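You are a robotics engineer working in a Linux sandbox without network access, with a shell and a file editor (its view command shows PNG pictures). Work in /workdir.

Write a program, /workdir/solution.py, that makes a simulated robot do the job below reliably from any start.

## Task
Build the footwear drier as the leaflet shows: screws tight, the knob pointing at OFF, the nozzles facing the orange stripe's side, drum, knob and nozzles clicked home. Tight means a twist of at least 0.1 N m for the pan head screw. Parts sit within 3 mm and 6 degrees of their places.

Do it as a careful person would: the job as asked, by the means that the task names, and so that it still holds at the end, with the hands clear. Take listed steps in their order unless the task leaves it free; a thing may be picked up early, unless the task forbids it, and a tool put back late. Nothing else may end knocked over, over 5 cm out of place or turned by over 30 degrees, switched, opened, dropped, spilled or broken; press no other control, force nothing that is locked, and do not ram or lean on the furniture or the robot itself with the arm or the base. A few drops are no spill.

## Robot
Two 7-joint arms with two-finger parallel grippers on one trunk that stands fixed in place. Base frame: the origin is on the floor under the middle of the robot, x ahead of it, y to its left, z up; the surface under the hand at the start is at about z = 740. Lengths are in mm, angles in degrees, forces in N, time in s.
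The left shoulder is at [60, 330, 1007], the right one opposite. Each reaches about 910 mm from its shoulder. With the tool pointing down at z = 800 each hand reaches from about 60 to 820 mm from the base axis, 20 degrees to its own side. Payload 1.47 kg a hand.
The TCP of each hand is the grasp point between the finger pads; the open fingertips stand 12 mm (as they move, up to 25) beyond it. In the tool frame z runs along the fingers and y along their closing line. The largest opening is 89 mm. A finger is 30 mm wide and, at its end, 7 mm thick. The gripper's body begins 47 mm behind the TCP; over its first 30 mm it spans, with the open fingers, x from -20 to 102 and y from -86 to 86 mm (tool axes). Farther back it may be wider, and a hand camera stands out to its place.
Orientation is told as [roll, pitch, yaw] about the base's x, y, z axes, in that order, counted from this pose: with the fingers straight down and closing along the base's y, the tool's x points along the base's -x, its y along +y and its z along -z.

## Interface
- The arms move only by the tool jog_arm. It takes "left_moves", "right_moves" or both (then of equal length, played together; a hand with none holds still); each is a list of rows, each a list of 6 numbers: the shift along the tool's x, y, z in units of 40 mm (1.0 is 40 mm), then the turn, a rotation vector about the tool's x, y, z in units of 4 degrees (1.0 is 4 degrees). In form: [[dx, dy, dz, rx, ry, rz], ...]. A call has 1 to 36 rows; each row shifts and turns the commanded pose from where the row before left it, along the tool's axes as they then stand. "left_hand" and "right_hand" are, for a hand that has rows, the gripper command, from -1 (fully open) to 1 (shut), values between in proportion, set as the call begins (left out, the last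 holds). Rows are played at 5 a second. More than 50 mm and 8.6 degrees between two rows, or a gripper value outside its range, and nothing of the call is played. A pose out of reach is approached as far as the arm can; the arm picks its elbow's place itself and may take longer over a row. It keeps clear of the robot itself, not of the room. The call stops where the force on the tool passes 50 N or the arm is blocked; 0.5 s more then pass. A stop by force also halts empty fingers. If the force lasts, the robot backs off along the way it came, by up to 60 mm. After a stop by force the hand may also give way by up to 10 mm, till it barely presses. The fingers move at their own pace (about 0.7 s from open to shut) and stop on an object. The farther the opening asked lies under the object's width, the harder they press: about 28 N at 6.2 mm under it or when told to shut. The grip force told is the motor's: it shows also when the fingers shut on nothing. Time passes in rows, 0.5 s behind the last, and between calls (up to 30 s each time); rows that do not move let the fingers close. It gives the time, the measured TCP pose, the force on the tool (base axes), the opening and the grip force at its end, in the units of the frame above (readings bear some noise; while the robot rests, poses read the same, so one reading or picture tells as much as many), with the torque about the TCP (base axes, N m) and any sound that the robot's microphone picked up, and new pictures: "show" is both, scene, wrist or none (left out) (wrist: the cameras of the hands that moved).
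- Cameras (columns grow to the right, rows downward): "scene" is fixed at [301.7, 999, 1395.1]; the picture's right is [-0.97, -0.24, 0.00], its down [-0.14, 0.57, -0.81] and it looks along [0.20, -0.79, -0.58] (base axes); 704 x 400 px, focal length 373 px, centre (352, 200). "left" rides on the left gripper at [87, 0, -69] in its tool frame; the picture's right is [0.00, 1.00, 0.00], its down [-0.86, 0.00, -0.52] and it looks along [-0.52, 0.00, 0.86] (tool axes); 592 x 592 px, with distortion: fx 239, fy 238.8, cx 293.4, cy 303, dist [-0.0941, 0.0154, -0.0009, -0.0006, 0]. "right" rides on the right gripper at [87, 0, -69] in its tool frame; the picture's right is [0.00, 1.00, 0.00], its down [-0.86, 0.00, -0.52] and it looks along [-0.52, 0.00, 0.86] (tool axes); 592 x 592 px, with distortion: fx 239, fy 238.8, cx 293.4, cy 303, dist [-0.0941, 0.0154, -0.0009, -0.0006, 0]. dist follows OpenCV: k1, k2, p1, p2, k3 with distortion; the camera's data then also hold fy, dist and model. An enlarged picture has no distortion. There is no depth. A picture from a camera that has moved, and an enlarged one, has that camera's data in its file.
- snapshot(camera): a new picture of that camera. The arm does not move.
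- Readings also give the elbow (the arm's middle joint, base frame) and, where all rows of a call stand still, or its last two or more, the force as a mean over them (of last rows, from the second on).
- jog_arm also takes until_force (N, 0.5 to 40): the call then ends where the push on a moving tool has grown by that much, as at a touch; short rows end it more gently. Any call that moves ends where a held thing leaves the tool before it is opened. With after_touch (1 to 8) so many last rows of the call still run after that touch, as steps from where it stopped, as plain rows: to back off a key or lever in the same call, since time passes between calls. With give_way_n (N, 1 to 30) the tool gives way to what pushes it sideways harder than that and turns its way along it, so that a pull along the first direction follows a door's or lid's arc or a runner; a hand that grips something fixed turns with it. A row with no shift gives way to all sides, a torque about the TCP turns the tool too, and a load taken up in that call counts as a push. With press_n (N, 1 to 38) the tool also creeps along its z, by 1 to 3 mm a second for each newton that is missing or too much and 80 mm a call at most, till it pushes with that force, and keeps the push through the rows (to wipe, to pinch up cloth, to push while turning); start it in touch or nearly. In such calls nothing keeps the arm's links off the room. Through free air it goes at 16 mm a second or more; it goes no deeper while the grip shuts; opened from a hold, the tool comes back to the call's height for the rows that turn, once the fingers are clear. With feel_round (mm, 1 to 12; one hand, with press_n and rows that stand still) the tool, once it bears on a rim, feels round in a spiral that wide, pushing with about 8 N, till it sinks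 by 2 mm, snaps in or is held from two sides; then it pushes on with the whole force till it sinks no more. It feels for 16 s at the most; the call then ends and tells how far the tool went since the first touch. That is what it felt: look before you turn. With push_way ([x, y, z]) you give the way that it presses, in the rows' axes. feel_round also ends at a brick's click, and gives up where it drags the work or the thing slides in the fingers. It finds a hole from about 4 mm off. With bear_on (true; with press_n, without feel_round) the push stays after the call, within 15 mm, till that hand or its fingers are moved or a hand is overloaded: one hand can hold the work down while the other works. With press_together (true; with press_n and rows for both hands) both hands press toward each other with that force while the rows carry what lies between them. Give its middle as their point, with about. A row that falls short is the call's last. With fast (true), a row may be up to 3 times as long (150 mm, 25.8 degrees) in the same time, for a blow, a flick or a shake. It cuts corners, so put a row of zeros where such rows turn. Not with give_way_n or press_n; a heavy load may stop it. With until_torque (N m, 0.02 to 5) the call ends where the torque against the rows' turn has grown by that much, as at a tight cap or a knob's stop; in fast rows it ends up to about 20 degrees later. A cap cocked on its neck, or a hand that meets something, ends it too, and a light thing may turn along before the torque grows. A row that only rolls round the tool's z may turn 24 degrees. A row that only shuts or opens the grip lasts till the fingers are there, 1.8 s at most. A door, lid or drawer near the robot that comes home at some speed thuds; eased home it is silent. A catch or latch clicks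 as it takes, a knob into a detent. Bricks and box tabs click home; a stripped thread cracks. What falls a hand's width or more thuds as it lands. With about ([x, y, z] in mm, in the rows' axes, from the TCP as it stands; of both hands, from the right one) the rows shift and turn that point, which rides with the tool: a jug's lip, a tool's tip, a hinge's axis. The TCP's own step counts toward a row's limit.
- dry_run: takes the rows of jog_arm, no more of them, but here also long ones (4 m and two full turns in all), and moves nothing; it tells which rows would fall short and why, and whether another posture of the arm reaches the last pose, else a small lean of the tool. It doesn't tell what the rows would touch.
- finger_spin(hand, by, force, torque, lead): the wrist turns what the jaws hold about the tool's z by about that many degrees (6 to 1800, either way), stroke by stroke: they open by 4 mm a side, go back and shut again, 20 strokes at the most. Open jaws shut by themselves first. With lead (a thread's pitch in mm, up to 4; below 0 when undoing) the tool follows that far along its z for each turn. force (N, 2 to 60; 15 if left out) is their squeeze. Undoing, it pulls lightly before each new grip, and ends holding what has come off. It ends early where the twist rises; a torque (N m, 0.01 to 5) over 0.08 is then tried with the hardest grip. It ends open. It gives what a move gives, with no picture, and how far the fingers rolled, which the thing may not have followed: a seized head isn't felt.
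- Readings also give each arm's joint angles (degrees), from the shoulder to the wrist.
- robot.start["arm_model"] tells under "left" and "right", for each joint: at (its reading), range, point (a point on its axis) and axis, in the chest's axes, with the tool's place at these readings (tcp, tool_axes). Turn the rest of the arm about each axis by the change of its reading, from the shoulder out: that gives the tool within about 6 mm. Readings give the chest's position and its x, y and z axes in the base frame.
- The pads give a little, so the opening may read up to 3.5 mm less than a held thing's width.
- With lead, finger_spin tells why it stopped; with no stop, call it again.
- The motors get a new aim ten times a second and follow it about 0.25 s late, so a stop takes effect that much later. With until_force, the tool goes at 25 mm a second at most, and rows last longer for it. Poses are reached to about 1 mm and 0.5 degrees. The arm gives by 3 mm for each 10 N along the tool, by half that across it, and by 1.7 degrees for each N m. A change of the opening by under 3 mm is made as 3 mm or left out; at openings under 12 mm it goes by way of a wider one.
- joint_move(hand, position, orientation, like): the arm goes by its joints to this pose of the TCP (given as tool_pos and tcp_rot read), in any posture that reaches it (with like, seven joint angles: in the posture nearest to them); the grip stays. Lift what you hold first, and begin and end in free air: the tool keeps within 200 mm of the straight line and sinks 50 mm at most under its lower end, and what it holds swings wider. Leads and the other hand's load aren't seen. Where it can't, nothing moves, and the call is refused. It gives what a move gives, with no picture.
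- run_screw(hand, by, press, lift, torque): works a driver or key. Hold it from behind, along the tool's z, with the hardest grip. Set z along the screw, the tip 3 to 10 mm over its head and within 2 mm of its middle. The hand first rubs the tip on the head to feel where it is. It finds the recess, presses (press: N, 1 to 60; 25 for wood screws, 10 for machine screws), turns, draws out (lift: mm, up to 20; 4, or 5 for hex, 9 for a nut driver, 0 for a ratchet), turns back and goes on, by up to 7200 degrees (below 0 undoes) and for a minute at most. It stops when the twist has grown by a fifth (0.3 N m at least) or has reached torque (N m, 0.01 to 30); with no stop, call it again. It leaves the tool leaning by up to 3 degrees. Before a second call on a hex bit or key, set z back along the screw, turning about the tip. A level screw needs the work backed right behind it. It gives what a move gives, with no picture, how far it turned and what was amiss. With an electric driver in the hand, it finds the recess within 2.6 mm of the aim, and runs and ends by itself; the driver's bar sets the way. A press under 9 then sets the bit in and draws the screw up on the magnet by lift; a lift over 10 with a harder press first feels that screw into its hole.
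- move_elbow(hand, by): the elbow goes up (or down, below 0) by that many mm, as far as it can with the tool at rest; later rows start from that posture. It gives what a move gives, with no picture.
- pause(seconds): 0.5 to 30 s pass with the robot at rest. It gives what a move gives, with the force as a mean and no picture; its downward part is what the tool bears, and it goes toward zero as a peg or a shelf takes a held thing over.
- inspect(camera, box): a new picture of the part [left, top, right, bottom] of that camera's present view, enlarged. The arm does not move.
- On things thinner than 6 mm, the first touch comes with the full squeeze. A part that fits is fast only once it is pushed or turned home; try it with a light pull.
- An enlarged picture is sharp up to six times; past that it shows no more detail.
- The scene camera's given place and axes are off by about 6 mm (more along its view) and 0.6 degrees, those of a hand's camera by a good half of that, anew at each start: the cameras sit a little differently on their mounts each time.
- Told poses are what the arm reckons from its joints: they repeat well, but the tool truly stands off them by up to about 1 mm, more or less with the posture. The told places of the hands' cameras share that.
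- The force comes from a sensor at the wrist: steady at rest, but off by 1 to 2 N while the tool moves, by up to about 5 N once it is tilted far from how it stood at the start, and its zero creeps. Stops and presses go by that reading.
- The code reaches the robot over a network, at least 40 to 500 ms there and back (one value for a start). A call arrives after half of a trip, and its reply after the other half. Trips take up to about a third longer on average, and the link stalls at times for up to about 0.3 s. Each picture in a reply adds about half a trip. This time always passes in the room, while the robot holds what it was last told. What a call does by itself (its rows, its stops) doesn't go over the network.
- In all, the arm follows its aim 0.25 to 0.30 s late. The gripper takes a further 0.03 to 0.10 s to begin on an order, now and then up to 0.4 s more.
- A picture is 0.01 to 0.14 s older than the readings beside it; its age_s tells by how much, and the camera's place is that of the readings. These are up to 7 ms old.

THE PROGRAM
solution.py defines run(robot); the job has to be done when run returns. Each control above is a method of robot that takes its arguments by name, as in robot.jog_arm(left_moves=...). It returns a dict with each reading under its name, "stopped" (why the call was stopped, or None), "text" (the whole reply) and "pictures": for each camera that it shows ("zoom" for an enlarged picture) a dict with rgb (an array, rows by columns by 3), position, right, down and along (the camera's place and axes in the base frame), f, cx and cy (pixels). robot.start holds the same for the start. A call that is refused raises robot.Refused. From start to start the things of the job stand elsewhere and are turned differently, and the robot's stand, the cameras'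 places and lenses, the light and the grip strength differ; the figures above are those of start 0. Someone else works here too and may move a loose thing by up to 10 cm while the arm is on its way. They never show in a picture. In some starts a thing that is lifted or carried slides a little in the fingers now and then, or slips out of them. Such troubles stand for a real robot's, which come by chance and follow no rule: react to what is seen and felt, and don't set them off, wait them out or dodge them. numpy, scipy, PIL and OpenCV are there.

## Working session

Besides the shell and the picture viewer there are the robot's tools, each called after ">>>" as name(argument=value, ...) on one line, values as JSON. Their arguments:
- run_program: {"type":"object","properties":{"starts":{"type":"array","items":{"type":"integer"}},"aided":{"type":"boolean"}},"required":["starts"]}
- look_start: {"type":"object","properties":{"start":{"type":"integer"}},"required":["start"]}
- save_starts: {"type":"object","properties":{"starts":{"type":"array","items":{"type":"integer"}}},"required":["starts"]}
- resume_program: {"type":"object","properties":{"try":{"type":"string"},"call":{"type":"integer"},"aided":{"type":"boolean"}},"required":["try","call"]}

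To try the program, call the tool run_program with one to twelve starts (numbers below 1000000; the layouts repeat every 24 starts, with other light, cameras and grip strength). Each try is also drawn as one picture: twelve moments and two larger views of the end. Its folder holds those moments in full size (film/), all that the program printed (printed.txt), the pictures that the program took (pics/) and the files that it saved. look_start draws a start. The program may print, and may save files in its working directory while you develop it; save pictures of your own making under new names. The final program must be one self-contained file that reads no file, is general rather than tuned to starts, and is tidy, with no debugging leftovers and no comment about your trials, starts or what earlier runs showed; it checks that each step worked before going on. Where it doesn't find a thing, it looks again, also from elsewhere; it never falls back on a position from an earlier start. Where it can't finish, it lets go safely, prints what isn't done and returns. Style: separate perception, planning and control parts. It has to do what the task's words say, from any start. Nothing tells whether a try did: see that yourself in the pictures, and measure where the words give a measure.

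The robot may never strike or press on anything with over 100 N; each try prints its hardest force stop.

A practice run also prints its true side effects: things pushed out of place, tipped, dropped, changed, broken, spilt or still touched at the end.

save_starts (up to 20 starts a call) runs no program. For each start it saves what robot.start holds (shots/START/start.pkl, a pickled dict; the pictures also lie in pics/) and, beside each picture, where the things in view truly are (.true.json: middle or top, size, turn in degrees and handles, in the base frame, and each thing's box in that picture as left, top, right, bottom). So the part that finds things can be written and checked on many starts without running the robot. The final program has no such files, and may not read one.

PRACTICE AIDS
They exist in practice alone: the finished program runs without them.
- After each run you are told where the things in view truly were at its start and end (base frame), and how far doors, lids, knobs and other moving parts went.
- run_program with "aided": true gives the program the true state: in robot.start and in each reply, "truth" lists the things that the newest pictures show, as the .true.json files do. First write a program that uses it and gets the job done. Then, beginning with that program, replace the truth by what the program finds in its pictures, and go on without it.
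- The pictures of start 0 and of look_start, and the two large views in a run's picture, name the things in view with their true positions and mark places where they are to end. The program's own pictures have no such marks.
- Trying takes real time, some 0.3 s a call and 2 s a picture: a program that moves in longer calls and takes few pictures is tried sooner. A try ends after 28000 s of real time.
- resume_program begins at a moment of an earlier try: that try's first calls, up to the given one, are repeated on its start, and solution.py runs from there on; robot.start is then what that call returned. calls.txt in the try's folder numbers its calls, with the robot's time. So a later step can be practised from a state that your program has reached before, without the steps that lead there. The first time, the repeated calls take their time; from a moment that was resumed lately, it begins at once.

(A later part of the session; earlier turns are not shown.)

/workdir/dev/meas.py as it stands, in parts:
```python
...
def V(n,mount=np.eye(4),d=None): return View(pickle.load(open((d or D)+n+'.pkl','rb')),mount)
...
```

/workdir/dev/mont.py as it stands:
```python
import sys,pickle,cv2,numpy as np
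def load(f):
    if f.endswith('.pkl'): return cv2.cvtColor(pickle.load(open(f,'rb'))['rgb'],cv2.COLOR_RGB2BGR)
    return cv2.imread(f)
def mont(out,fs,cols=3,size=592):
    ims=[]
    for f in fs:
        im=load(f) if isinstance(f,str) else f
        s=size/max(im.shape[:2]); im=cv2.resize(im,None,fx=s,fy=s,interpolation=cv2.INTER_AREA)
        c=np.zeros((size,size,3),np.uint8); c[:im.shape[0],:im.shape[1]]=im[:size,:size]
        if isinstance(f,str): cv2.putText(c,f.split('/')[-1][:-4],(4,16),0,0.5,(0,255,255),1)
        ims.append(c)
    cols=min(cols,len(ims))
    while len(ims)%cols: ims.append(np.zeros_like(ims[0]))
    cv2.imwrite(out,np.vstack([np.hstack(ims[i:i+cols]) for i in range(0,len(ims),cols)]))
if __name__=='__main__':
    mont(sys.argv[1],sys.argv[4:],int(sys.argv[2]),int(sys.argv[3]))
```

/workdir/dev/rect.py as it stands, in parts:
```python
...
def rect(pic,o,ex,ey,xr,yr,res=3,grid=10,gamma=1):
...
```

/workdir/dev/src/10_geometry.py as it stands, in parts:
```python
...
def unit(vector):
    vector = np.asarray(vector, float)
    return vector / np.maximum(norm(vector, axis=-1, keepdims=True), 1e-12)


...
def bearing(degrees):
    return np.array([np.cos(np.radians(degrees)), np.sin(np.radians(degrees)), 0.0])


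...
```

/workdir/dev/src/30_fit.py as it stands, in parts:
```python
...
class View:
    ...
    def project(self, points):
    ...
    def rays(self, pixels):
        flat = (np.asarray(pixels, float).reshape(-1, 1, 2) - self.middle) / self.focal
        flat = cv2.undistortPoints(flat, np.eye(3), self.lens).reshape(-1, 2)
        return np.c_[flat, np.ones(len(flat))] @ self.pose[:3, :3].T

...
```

View /workdir/pics/m1.png

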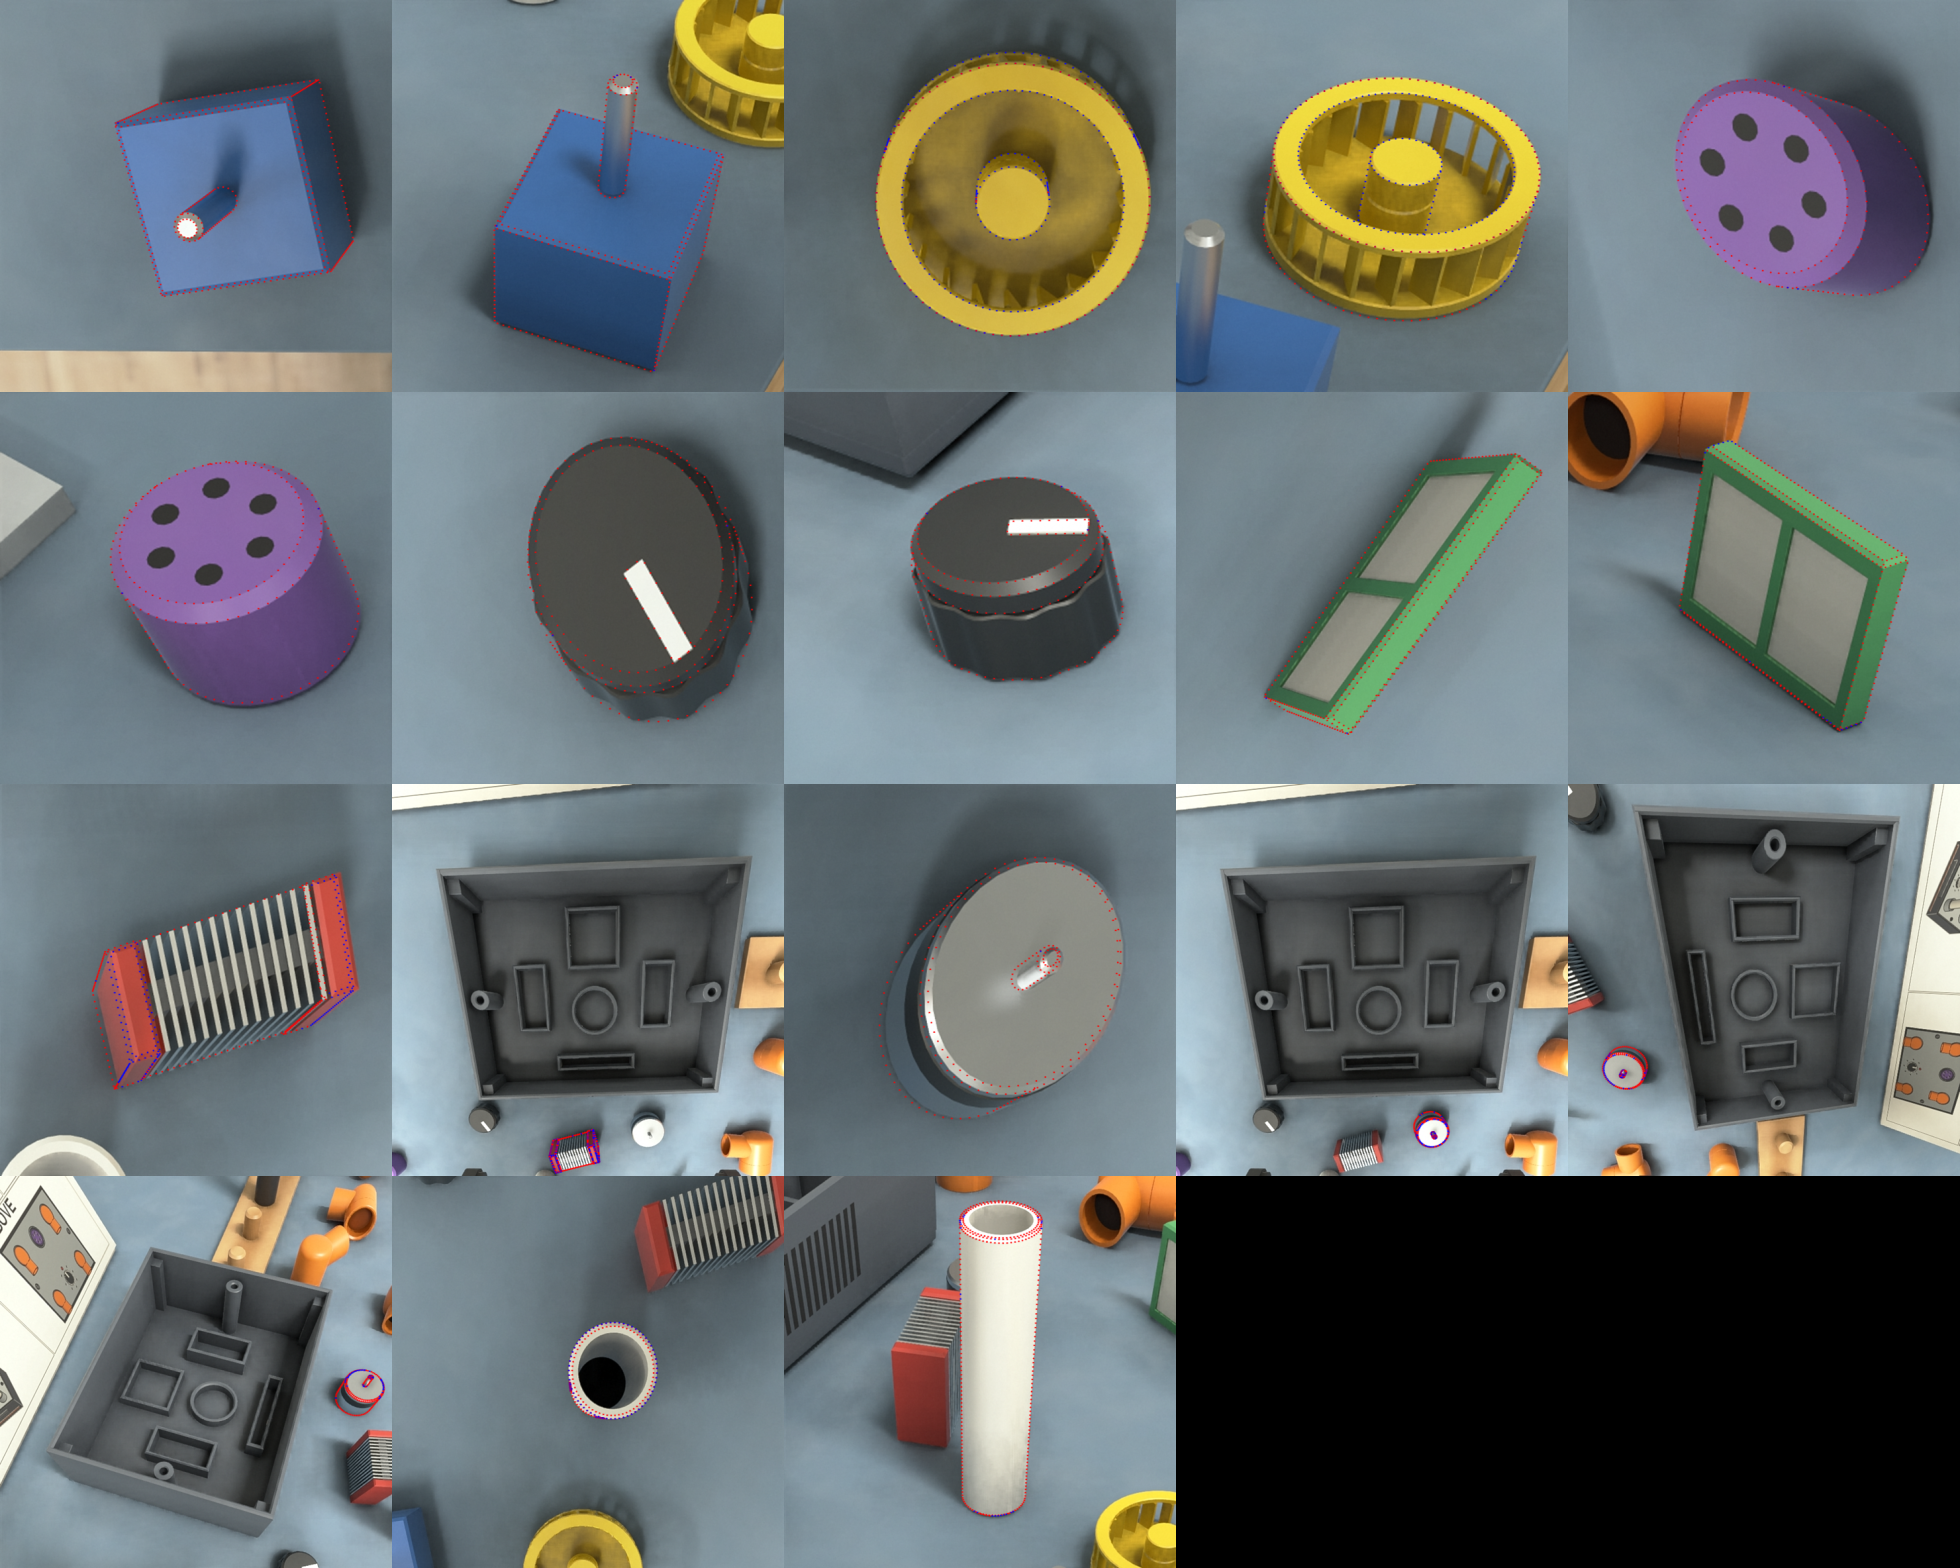

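```bash
cd /workdir; cat >> dev/meas.py <<'EOF'
import rect as _r
def rectv(view,o,ex,ey,xr,yr,res=3,grid=10,gamma=1):
    old=_r.proj; _r.proj=lambda pic,P:view.project(P)
    im=_r.rect({'rgb':view.rgb},o,ex,ey,xr,yr,res,grid,gamma); _r.proj=old; return im
hcat,vcat=_r.hcat,_r.vcat
def tri(obs):
    A=np.zeros((3,3));b=np.zeros(3)
    for v,uv in obs:
        d=unit(v.rays([uv])[0]); M=np.eye(3)-np.outer(d,d); A+=M; b+=M@v.eye
    p=np.linalg.solve(A,b); return np.round(p,1),[np.round(norm(v.project(p)-uv),1) for v,uv in obs]
EOF
cat > /tmp/a.py <<'EOF'
exec(open('/workdir/dev/meas.py').read())
mount=np.load('/workdir/dev/mountL.npy'); mR=np.load('/workdir/dev/mountR.npy')
a=rectv(V('standz_t0',mount),[460,510,752],X,Y,(-70,70),(-70,70),4)
v=V('stand_t1',mount); d=unit((np.array([499,541,0])-v.eye)*[1,1,0]); b=rectv(v,[499,541,740],np.cross(Z,d),-Z,(-40,40),(-235,5),3.5)
v=V('stand_t2',mount); d=unit((np.array([499,541,0])-v.eye)*[1,1,0]); c=rectv(v,[499,541,740],np.cross(Z,d),-Z,(-40,40),(-235,5),3.5)
e=rectv(V('rack_n0',mR),[720,-130,750],bearing(2),bearing(92),(-50,50),(-140,140),3)
f=rectv(V('rack_n1',mR),[720,-130,740],bearing(92),-Z,(-140,140),(-60,10),3)
cv2.imwrite('/workdir/pics/m1.png',vcat([hcat([a,b,c,e]),f]))
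EOF
time python3 /tmp/a.py
```

```text
real	0m0.480s
user	0m0.787s
sys	0m0.077s
```

View /workdir/pics/m1.png

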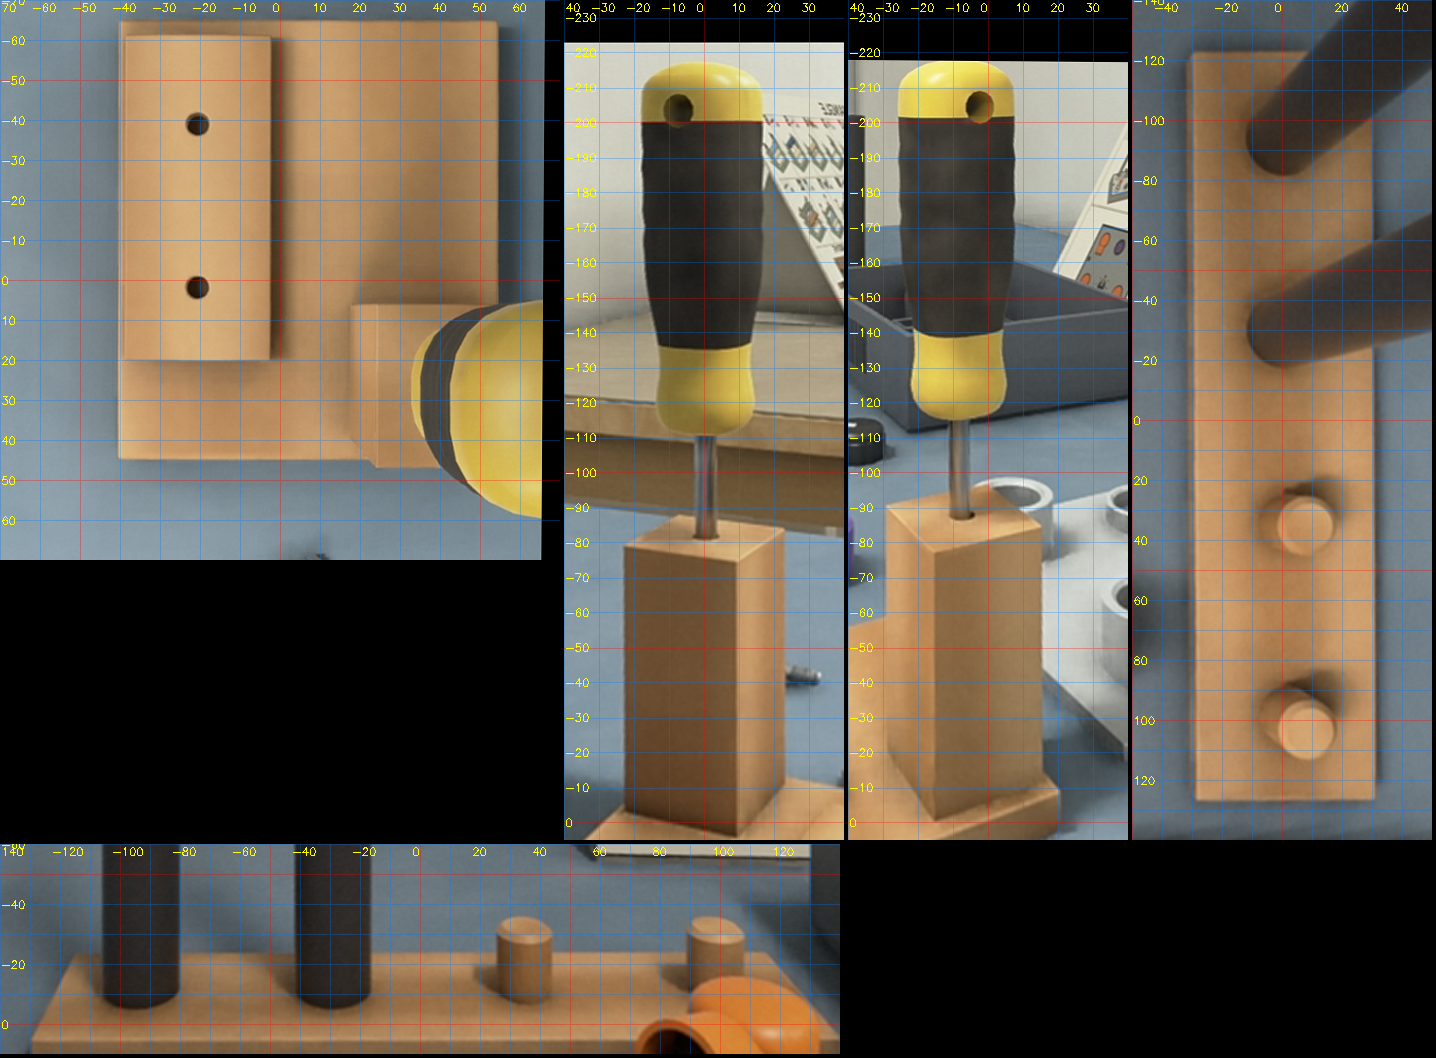

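```bash
cd /workdir && ls && ls dev dev/src && cat dev/src/10_geometry.py
```

```text
dev
pics
runs
shots
solution.py
start0
dev:
ba.py
base.py
cal0.npy
meas.py
mont.py
mountL.npy
mountR.npy
rect.py
src

dev/src:
10_geometry.py
30_fit.py
"""Builds the footwear drier that the leaflet shows.

Lengths are in mm, angles in degrees, forces in N. A pose is a 4 x 4 matrix in the robot's base frame.

The file has five parts:
  GEOMETRY    poses, convex solids, and the shapes of the parts and of the gripper
  PERCEPTION  finds those shapes in pictures and keeps a model of the table top
  PLANNING    arm kinematics, collision tests, and the choice of grips, views and free places
  CONTROL     the robot's calls: moving, looking, gripping, pressing
  JOB         the leaflet's steps, each with its check
"""
import itertools

import cv2
import numpy as np
from scipy.spatial import ConvexHull, cKDTree
from scipy.spatial.transform import Rotation

cv2.setNumThreads(1)


# ======================================================================================================
# GEOMETRY
# ======================================================================================================

X, Y, Z = np.eye(3)
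inv = np.linalg.inv
norm = np.linalg.norm


def unit(vector):
    vector = np.asarray(vector, float)
    return vector / np.maximum(norm(vector, axis=-1, keepdims=True), 1e-12)


def frame(axes=np.eye(3), origin=(0, 0, 0)):
    pose = np.eye(4)
    pose[:3, :3], pose[:3, 3] = axes, origin
    return pose


def shift(x=0.0, y=0.0, z=0.0):
    return frame(origin=(x, y, z))


def turn(axis, degrees):
    return frame(Rotation.from_rotvec(np.radians(degrees) * unit(axis)).as_matrix())


def about(point, motion):
    """The same motion, with its turn made about the given point."""
    return shift(*point) @ motion @ shift(*-np.asarray(point, float))


def carry(pose, points):
    return points @ pose[:3, :3].T + pose[:3, 3]


def twist_of(pose):
    """Shift (mm) and rotation vector (degrees) of a pose."""
    return np.r_[pose[:3, 3], np.degrees(Rotation.from_matrix(pose[:3, :3]).as_rotvec())]


def pose_of(twist):
    return frame(Rotation.from_rotvec(np.radians(twist[3:])).as_matrix(), twist[:3])


def between(start, end, share):
    """The pose that lies this share of the way along the straight line from start to end."""
    return start @ pose_of(twist_of(inv(start) @ end) * share)


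def gap(a, b):
    """Distance and angle between two poses."""
    twist = twist_of(inv(a) @ b)
    return norm(twist[:3]), norm(twist[3:])


def angle_between(a, b):
    return np.degrees(np.arccos(np.clip(unit(a) @ unit(b), -1, 1)))


def swing(a, b):
    """The smallest turn that takes direction a to direction b."""
    axis = np.cross(a, b)
    if norm(axis) < 1e-9:
        axis = np.cross(a, X if abs(unit(a)[0]) < 0.9 else Y)
    return turn(axis, angle_between(a, b))


def heading(direction):
    return np.degrees(np.arctan2(direction[1], direction[0]))


def bearing(degrees):
    return np.array([np.cos(np.radians(degrees)), np.sin(np.radians(degrees)), 0.0])


def wrap(degrees):
    return (degrees + 180) % 360 - 180


def lathe(*profile, at=(0, 0), sides=32):
    """Corners of a round body about an upright axis, from (radius, height) pairs."""
    ring = np.array([bearing(360 * k / sides) for k in range(sides)])
    return np.vstack([ring * radius + (*at, height) for radius, height in profile])


def slab(*profile, at=(0, 0)):
    """Corners of an oblong body, from (length, width, height) triples."""
    ring = np.array([(1, 1, 0), (-1, 1, 0), (-1, -1, 0), (1, -1, 0)]) / 2
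    return np.vstack([ring * (length, width, 0) + (*at, height) for length, width, height in profile])


def along_lines(starts, ends, spacing):
    """Points spread over straight lines, and the index of each point's line."""
    counts = np.maximum(1, np.round(norm(ends - starts, axis=1) / spacing)).astype(int)
    line = np.repeat(np.arange(len(starts)), counts)
    share = (np.arange(counts.sum()) - (np.cumsum(counts) - counts)[line] + 0.5) / counts[line]
    return starts[line] + share[:, None] * (ends - starts)[line], line


class Solid:
    """A convex body of one colour, which may have a convex cavity."""

    def __init__(self, corners, colour=None, cavity=None, sharp=True):
        self.hull = ConvexHull(corners)
        self.corners = corners[self.hull.vertices]
        self.planes = np.unique(np.round(self.hull.equations, 5), axis=0)
        self.colour, self.sharp = colour, sharp
        self.cavity = None if cavity is None else Solid(cavity)
        self.centre = (corners.min(0) + corners.max(0)) / 2
        self.radius = norm(corners - self.centre, axis=1).max()

    def distance(self, points):
        """How far points lie outside the body (a lower bound); below zero inside."""
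        outside = (points @ self.planes[:, :3].T + self.planes[:, 3]).max(1)
        return outside if self.cavity is None else np.maximum(outside, -self.cavity.distance(points))

    def _crossing(self, eye, points, grown):
        """The stretch of each ray from the eye (0) to a point (1) that lies within the convex hull."""
        first = self.planes[:, :3] @ eye + self.planes[:, 3] - grown
        slope = (points - eye) @ self.planes[:, :3].T
        slope[np.abs(slope) < 1e-9] = 1e-9
        at = -first / slope
        return np.where(slope < 0, at, 0).max(1), np.where(slope > 0, at, 9).min(1)

    def hides(self, eye, points, slack):
        """Which points the body hides from the eye; the last stretch (slack) of each ray does not count."""
        rays = points - eye
        lengths = norm(rays, axis=1)
        nearest = np.clip(rays @ (self.centre - eye) / lengths ** 2, 0, 1)
        close = np.flatnonzero(norm(eye + nearest[:, None] * rays - self.centre, axis=1) < self.radius)
        hidden = np.zeros(len(points), bool)
        if len(close):
            enter, leave = self._crossing(eye, points[close], -0.2)
            leave = np.minimum(leave, 1 - slack / lengths[close])
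            hit = enter < leave
            if self.cavity is not None:
                free_from, free_to = self.cavity._crossing(eye, points[close], 0.2)
                hit &= (enter < free_from) | (leave > free_to)
            hidden[close] = hit
        return hidden

    def edges(self, spacing):
        """Rows of: a point on an edge, the edge's direction, and the normals of the two faces that meet there."""
        hull = self.hull
        face, corner = np.nonzero(hull.neighbors > np.arange(len(hull.neighbors))[:, None])
        one, other = hull.equations[face, :3], hull.equations[hull.neighbors[face, corner], :3]
        starts = hull.points[hull.simplices[face, (corner + 1) % 3]]
        ends = hull.points[hull.simplices[face, (corner + 2) % 3]]
        real = (one * other).sum(1) < 0.99999
        points, line = along_lines(starts[real], ends[real], spacing)
        return np.c_[points, unit(ends - starts)[real][line], one[real][line], other[real][line]]

    def skin(self, spacing):
        """Points spread evenly over the surface."""
        pieces = []
        for a, b, c in self.hull.points[self.hull.simplices]:
            count = int(np.ceil(2 * max(norm(b - a), norm(c - a), norm(c - b)) / spacing))
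            i, j = np.nonzero(np.add.outer(np.arange(count + 1), np.arange(count + 1)) <= count)
            pieces.append(a + np.outer(i / count, b - a) + np.outer(j / count, c - a))
        points = np.vstack(pieces)
        points = points[np.unique(np.round(points / spacing), axis=0, return_index=True)[1]]
        if self.cavity is not None:
            points = np.vstack([points, self.cavity.skin(spacing)])
            points = points[self.distance(points) < 0.05]
        return points


class Shape:
    """Solids that make up one thing, with the closed lines (rims, marks) that show on them."""

    def __init__(self, solids, lines=(), spacing=2.0):
        self.solids = solids
        self.corners = np.vstack([solid.corners for solid in solids])
        self.centre = (self.corners.min(0) + self.corners.max(0)) / 2
        self.radius = norm(self.corners - self.centre, axis=1).max()
        edges = [solid.edges(spacing) for solid in solids]
        creases = [solid.sharp & ((e[:, 6:9] * e[:, 9:]).sum(1) < 0.9) for solid, e in zip(solids, edges)]
        for loop in lines:
            ends = np.roll(loop, -1, axis=0)
            points, line = along_lines(loop, ends, spacing)
            edges.append(np.c_[points, unit(ends - loop)[line], np.zeros((len(points), 6))])
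            creases.append(np.ones(len(points), bool))
        self.edges, self.creases = np.vstack(edges), np.concatenate(creases)
        skins = [solid.skin(2 * spacing) for solid in solids]
        self.skin = np.vstack(skins)
        self.colours = np.concatenate([[solid.colour] * len(s) for solid, s in zip(solids, skins)])
        outside = self.distance(self.skin) > -0.3
        self.skin, self.colours = self.skin[outside], self.colours[outside]

    def distance(self, points):
        return np.min([solid.distance(points) for solid in self.solids], axis=0)

    def outline(self, eye):
        """Points and directions of the edges that face the eye: creases and the silhouette."""
        toward = eye - self.edges[:, :3]
        one, other = (toward * self.edges[:, 6:9]).sum(1) >= 0, (toward * self.edges[:, 9:]).sum(1) >= 0
        shown = (one != other) | (self.creases & one)
        return self.edges[shown, :3], self.edges[shown, 3:6]


class Body:
    """A shape at a pose."""

    def __init__(self, shape, pose):
        self.shape, self.pose = shape, pose

    @property
    def centre(self):
        return carry(self.pose, self.shape.centre)

    def skin(self):
        return carry(self.pose, self.shape.skin)

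    def hides(self, eye, points, slack=1.5):
        back = inv(self.pose)
        eye, points = carry(back, eye), carry(back, points)
        rays = points - eye
        nearest = np.clip(rays @ (self.shape.centre - eye) / (rays * rays).sum(1), 0, 1)
        hidden = np.zeros(len(points), bool)
        close = np.flatnonzero(norm(eye + nearest[:, None] * rays - self.shape.centre, axis=1) < self.shape.radius)
        for solid in self.shape.solids:
            if not len(close):
                break
            hit = solid.hides(eye, points[close], slack)
            hidden[close[hit]] = True
            close = close[~hit]
        return hidden
```

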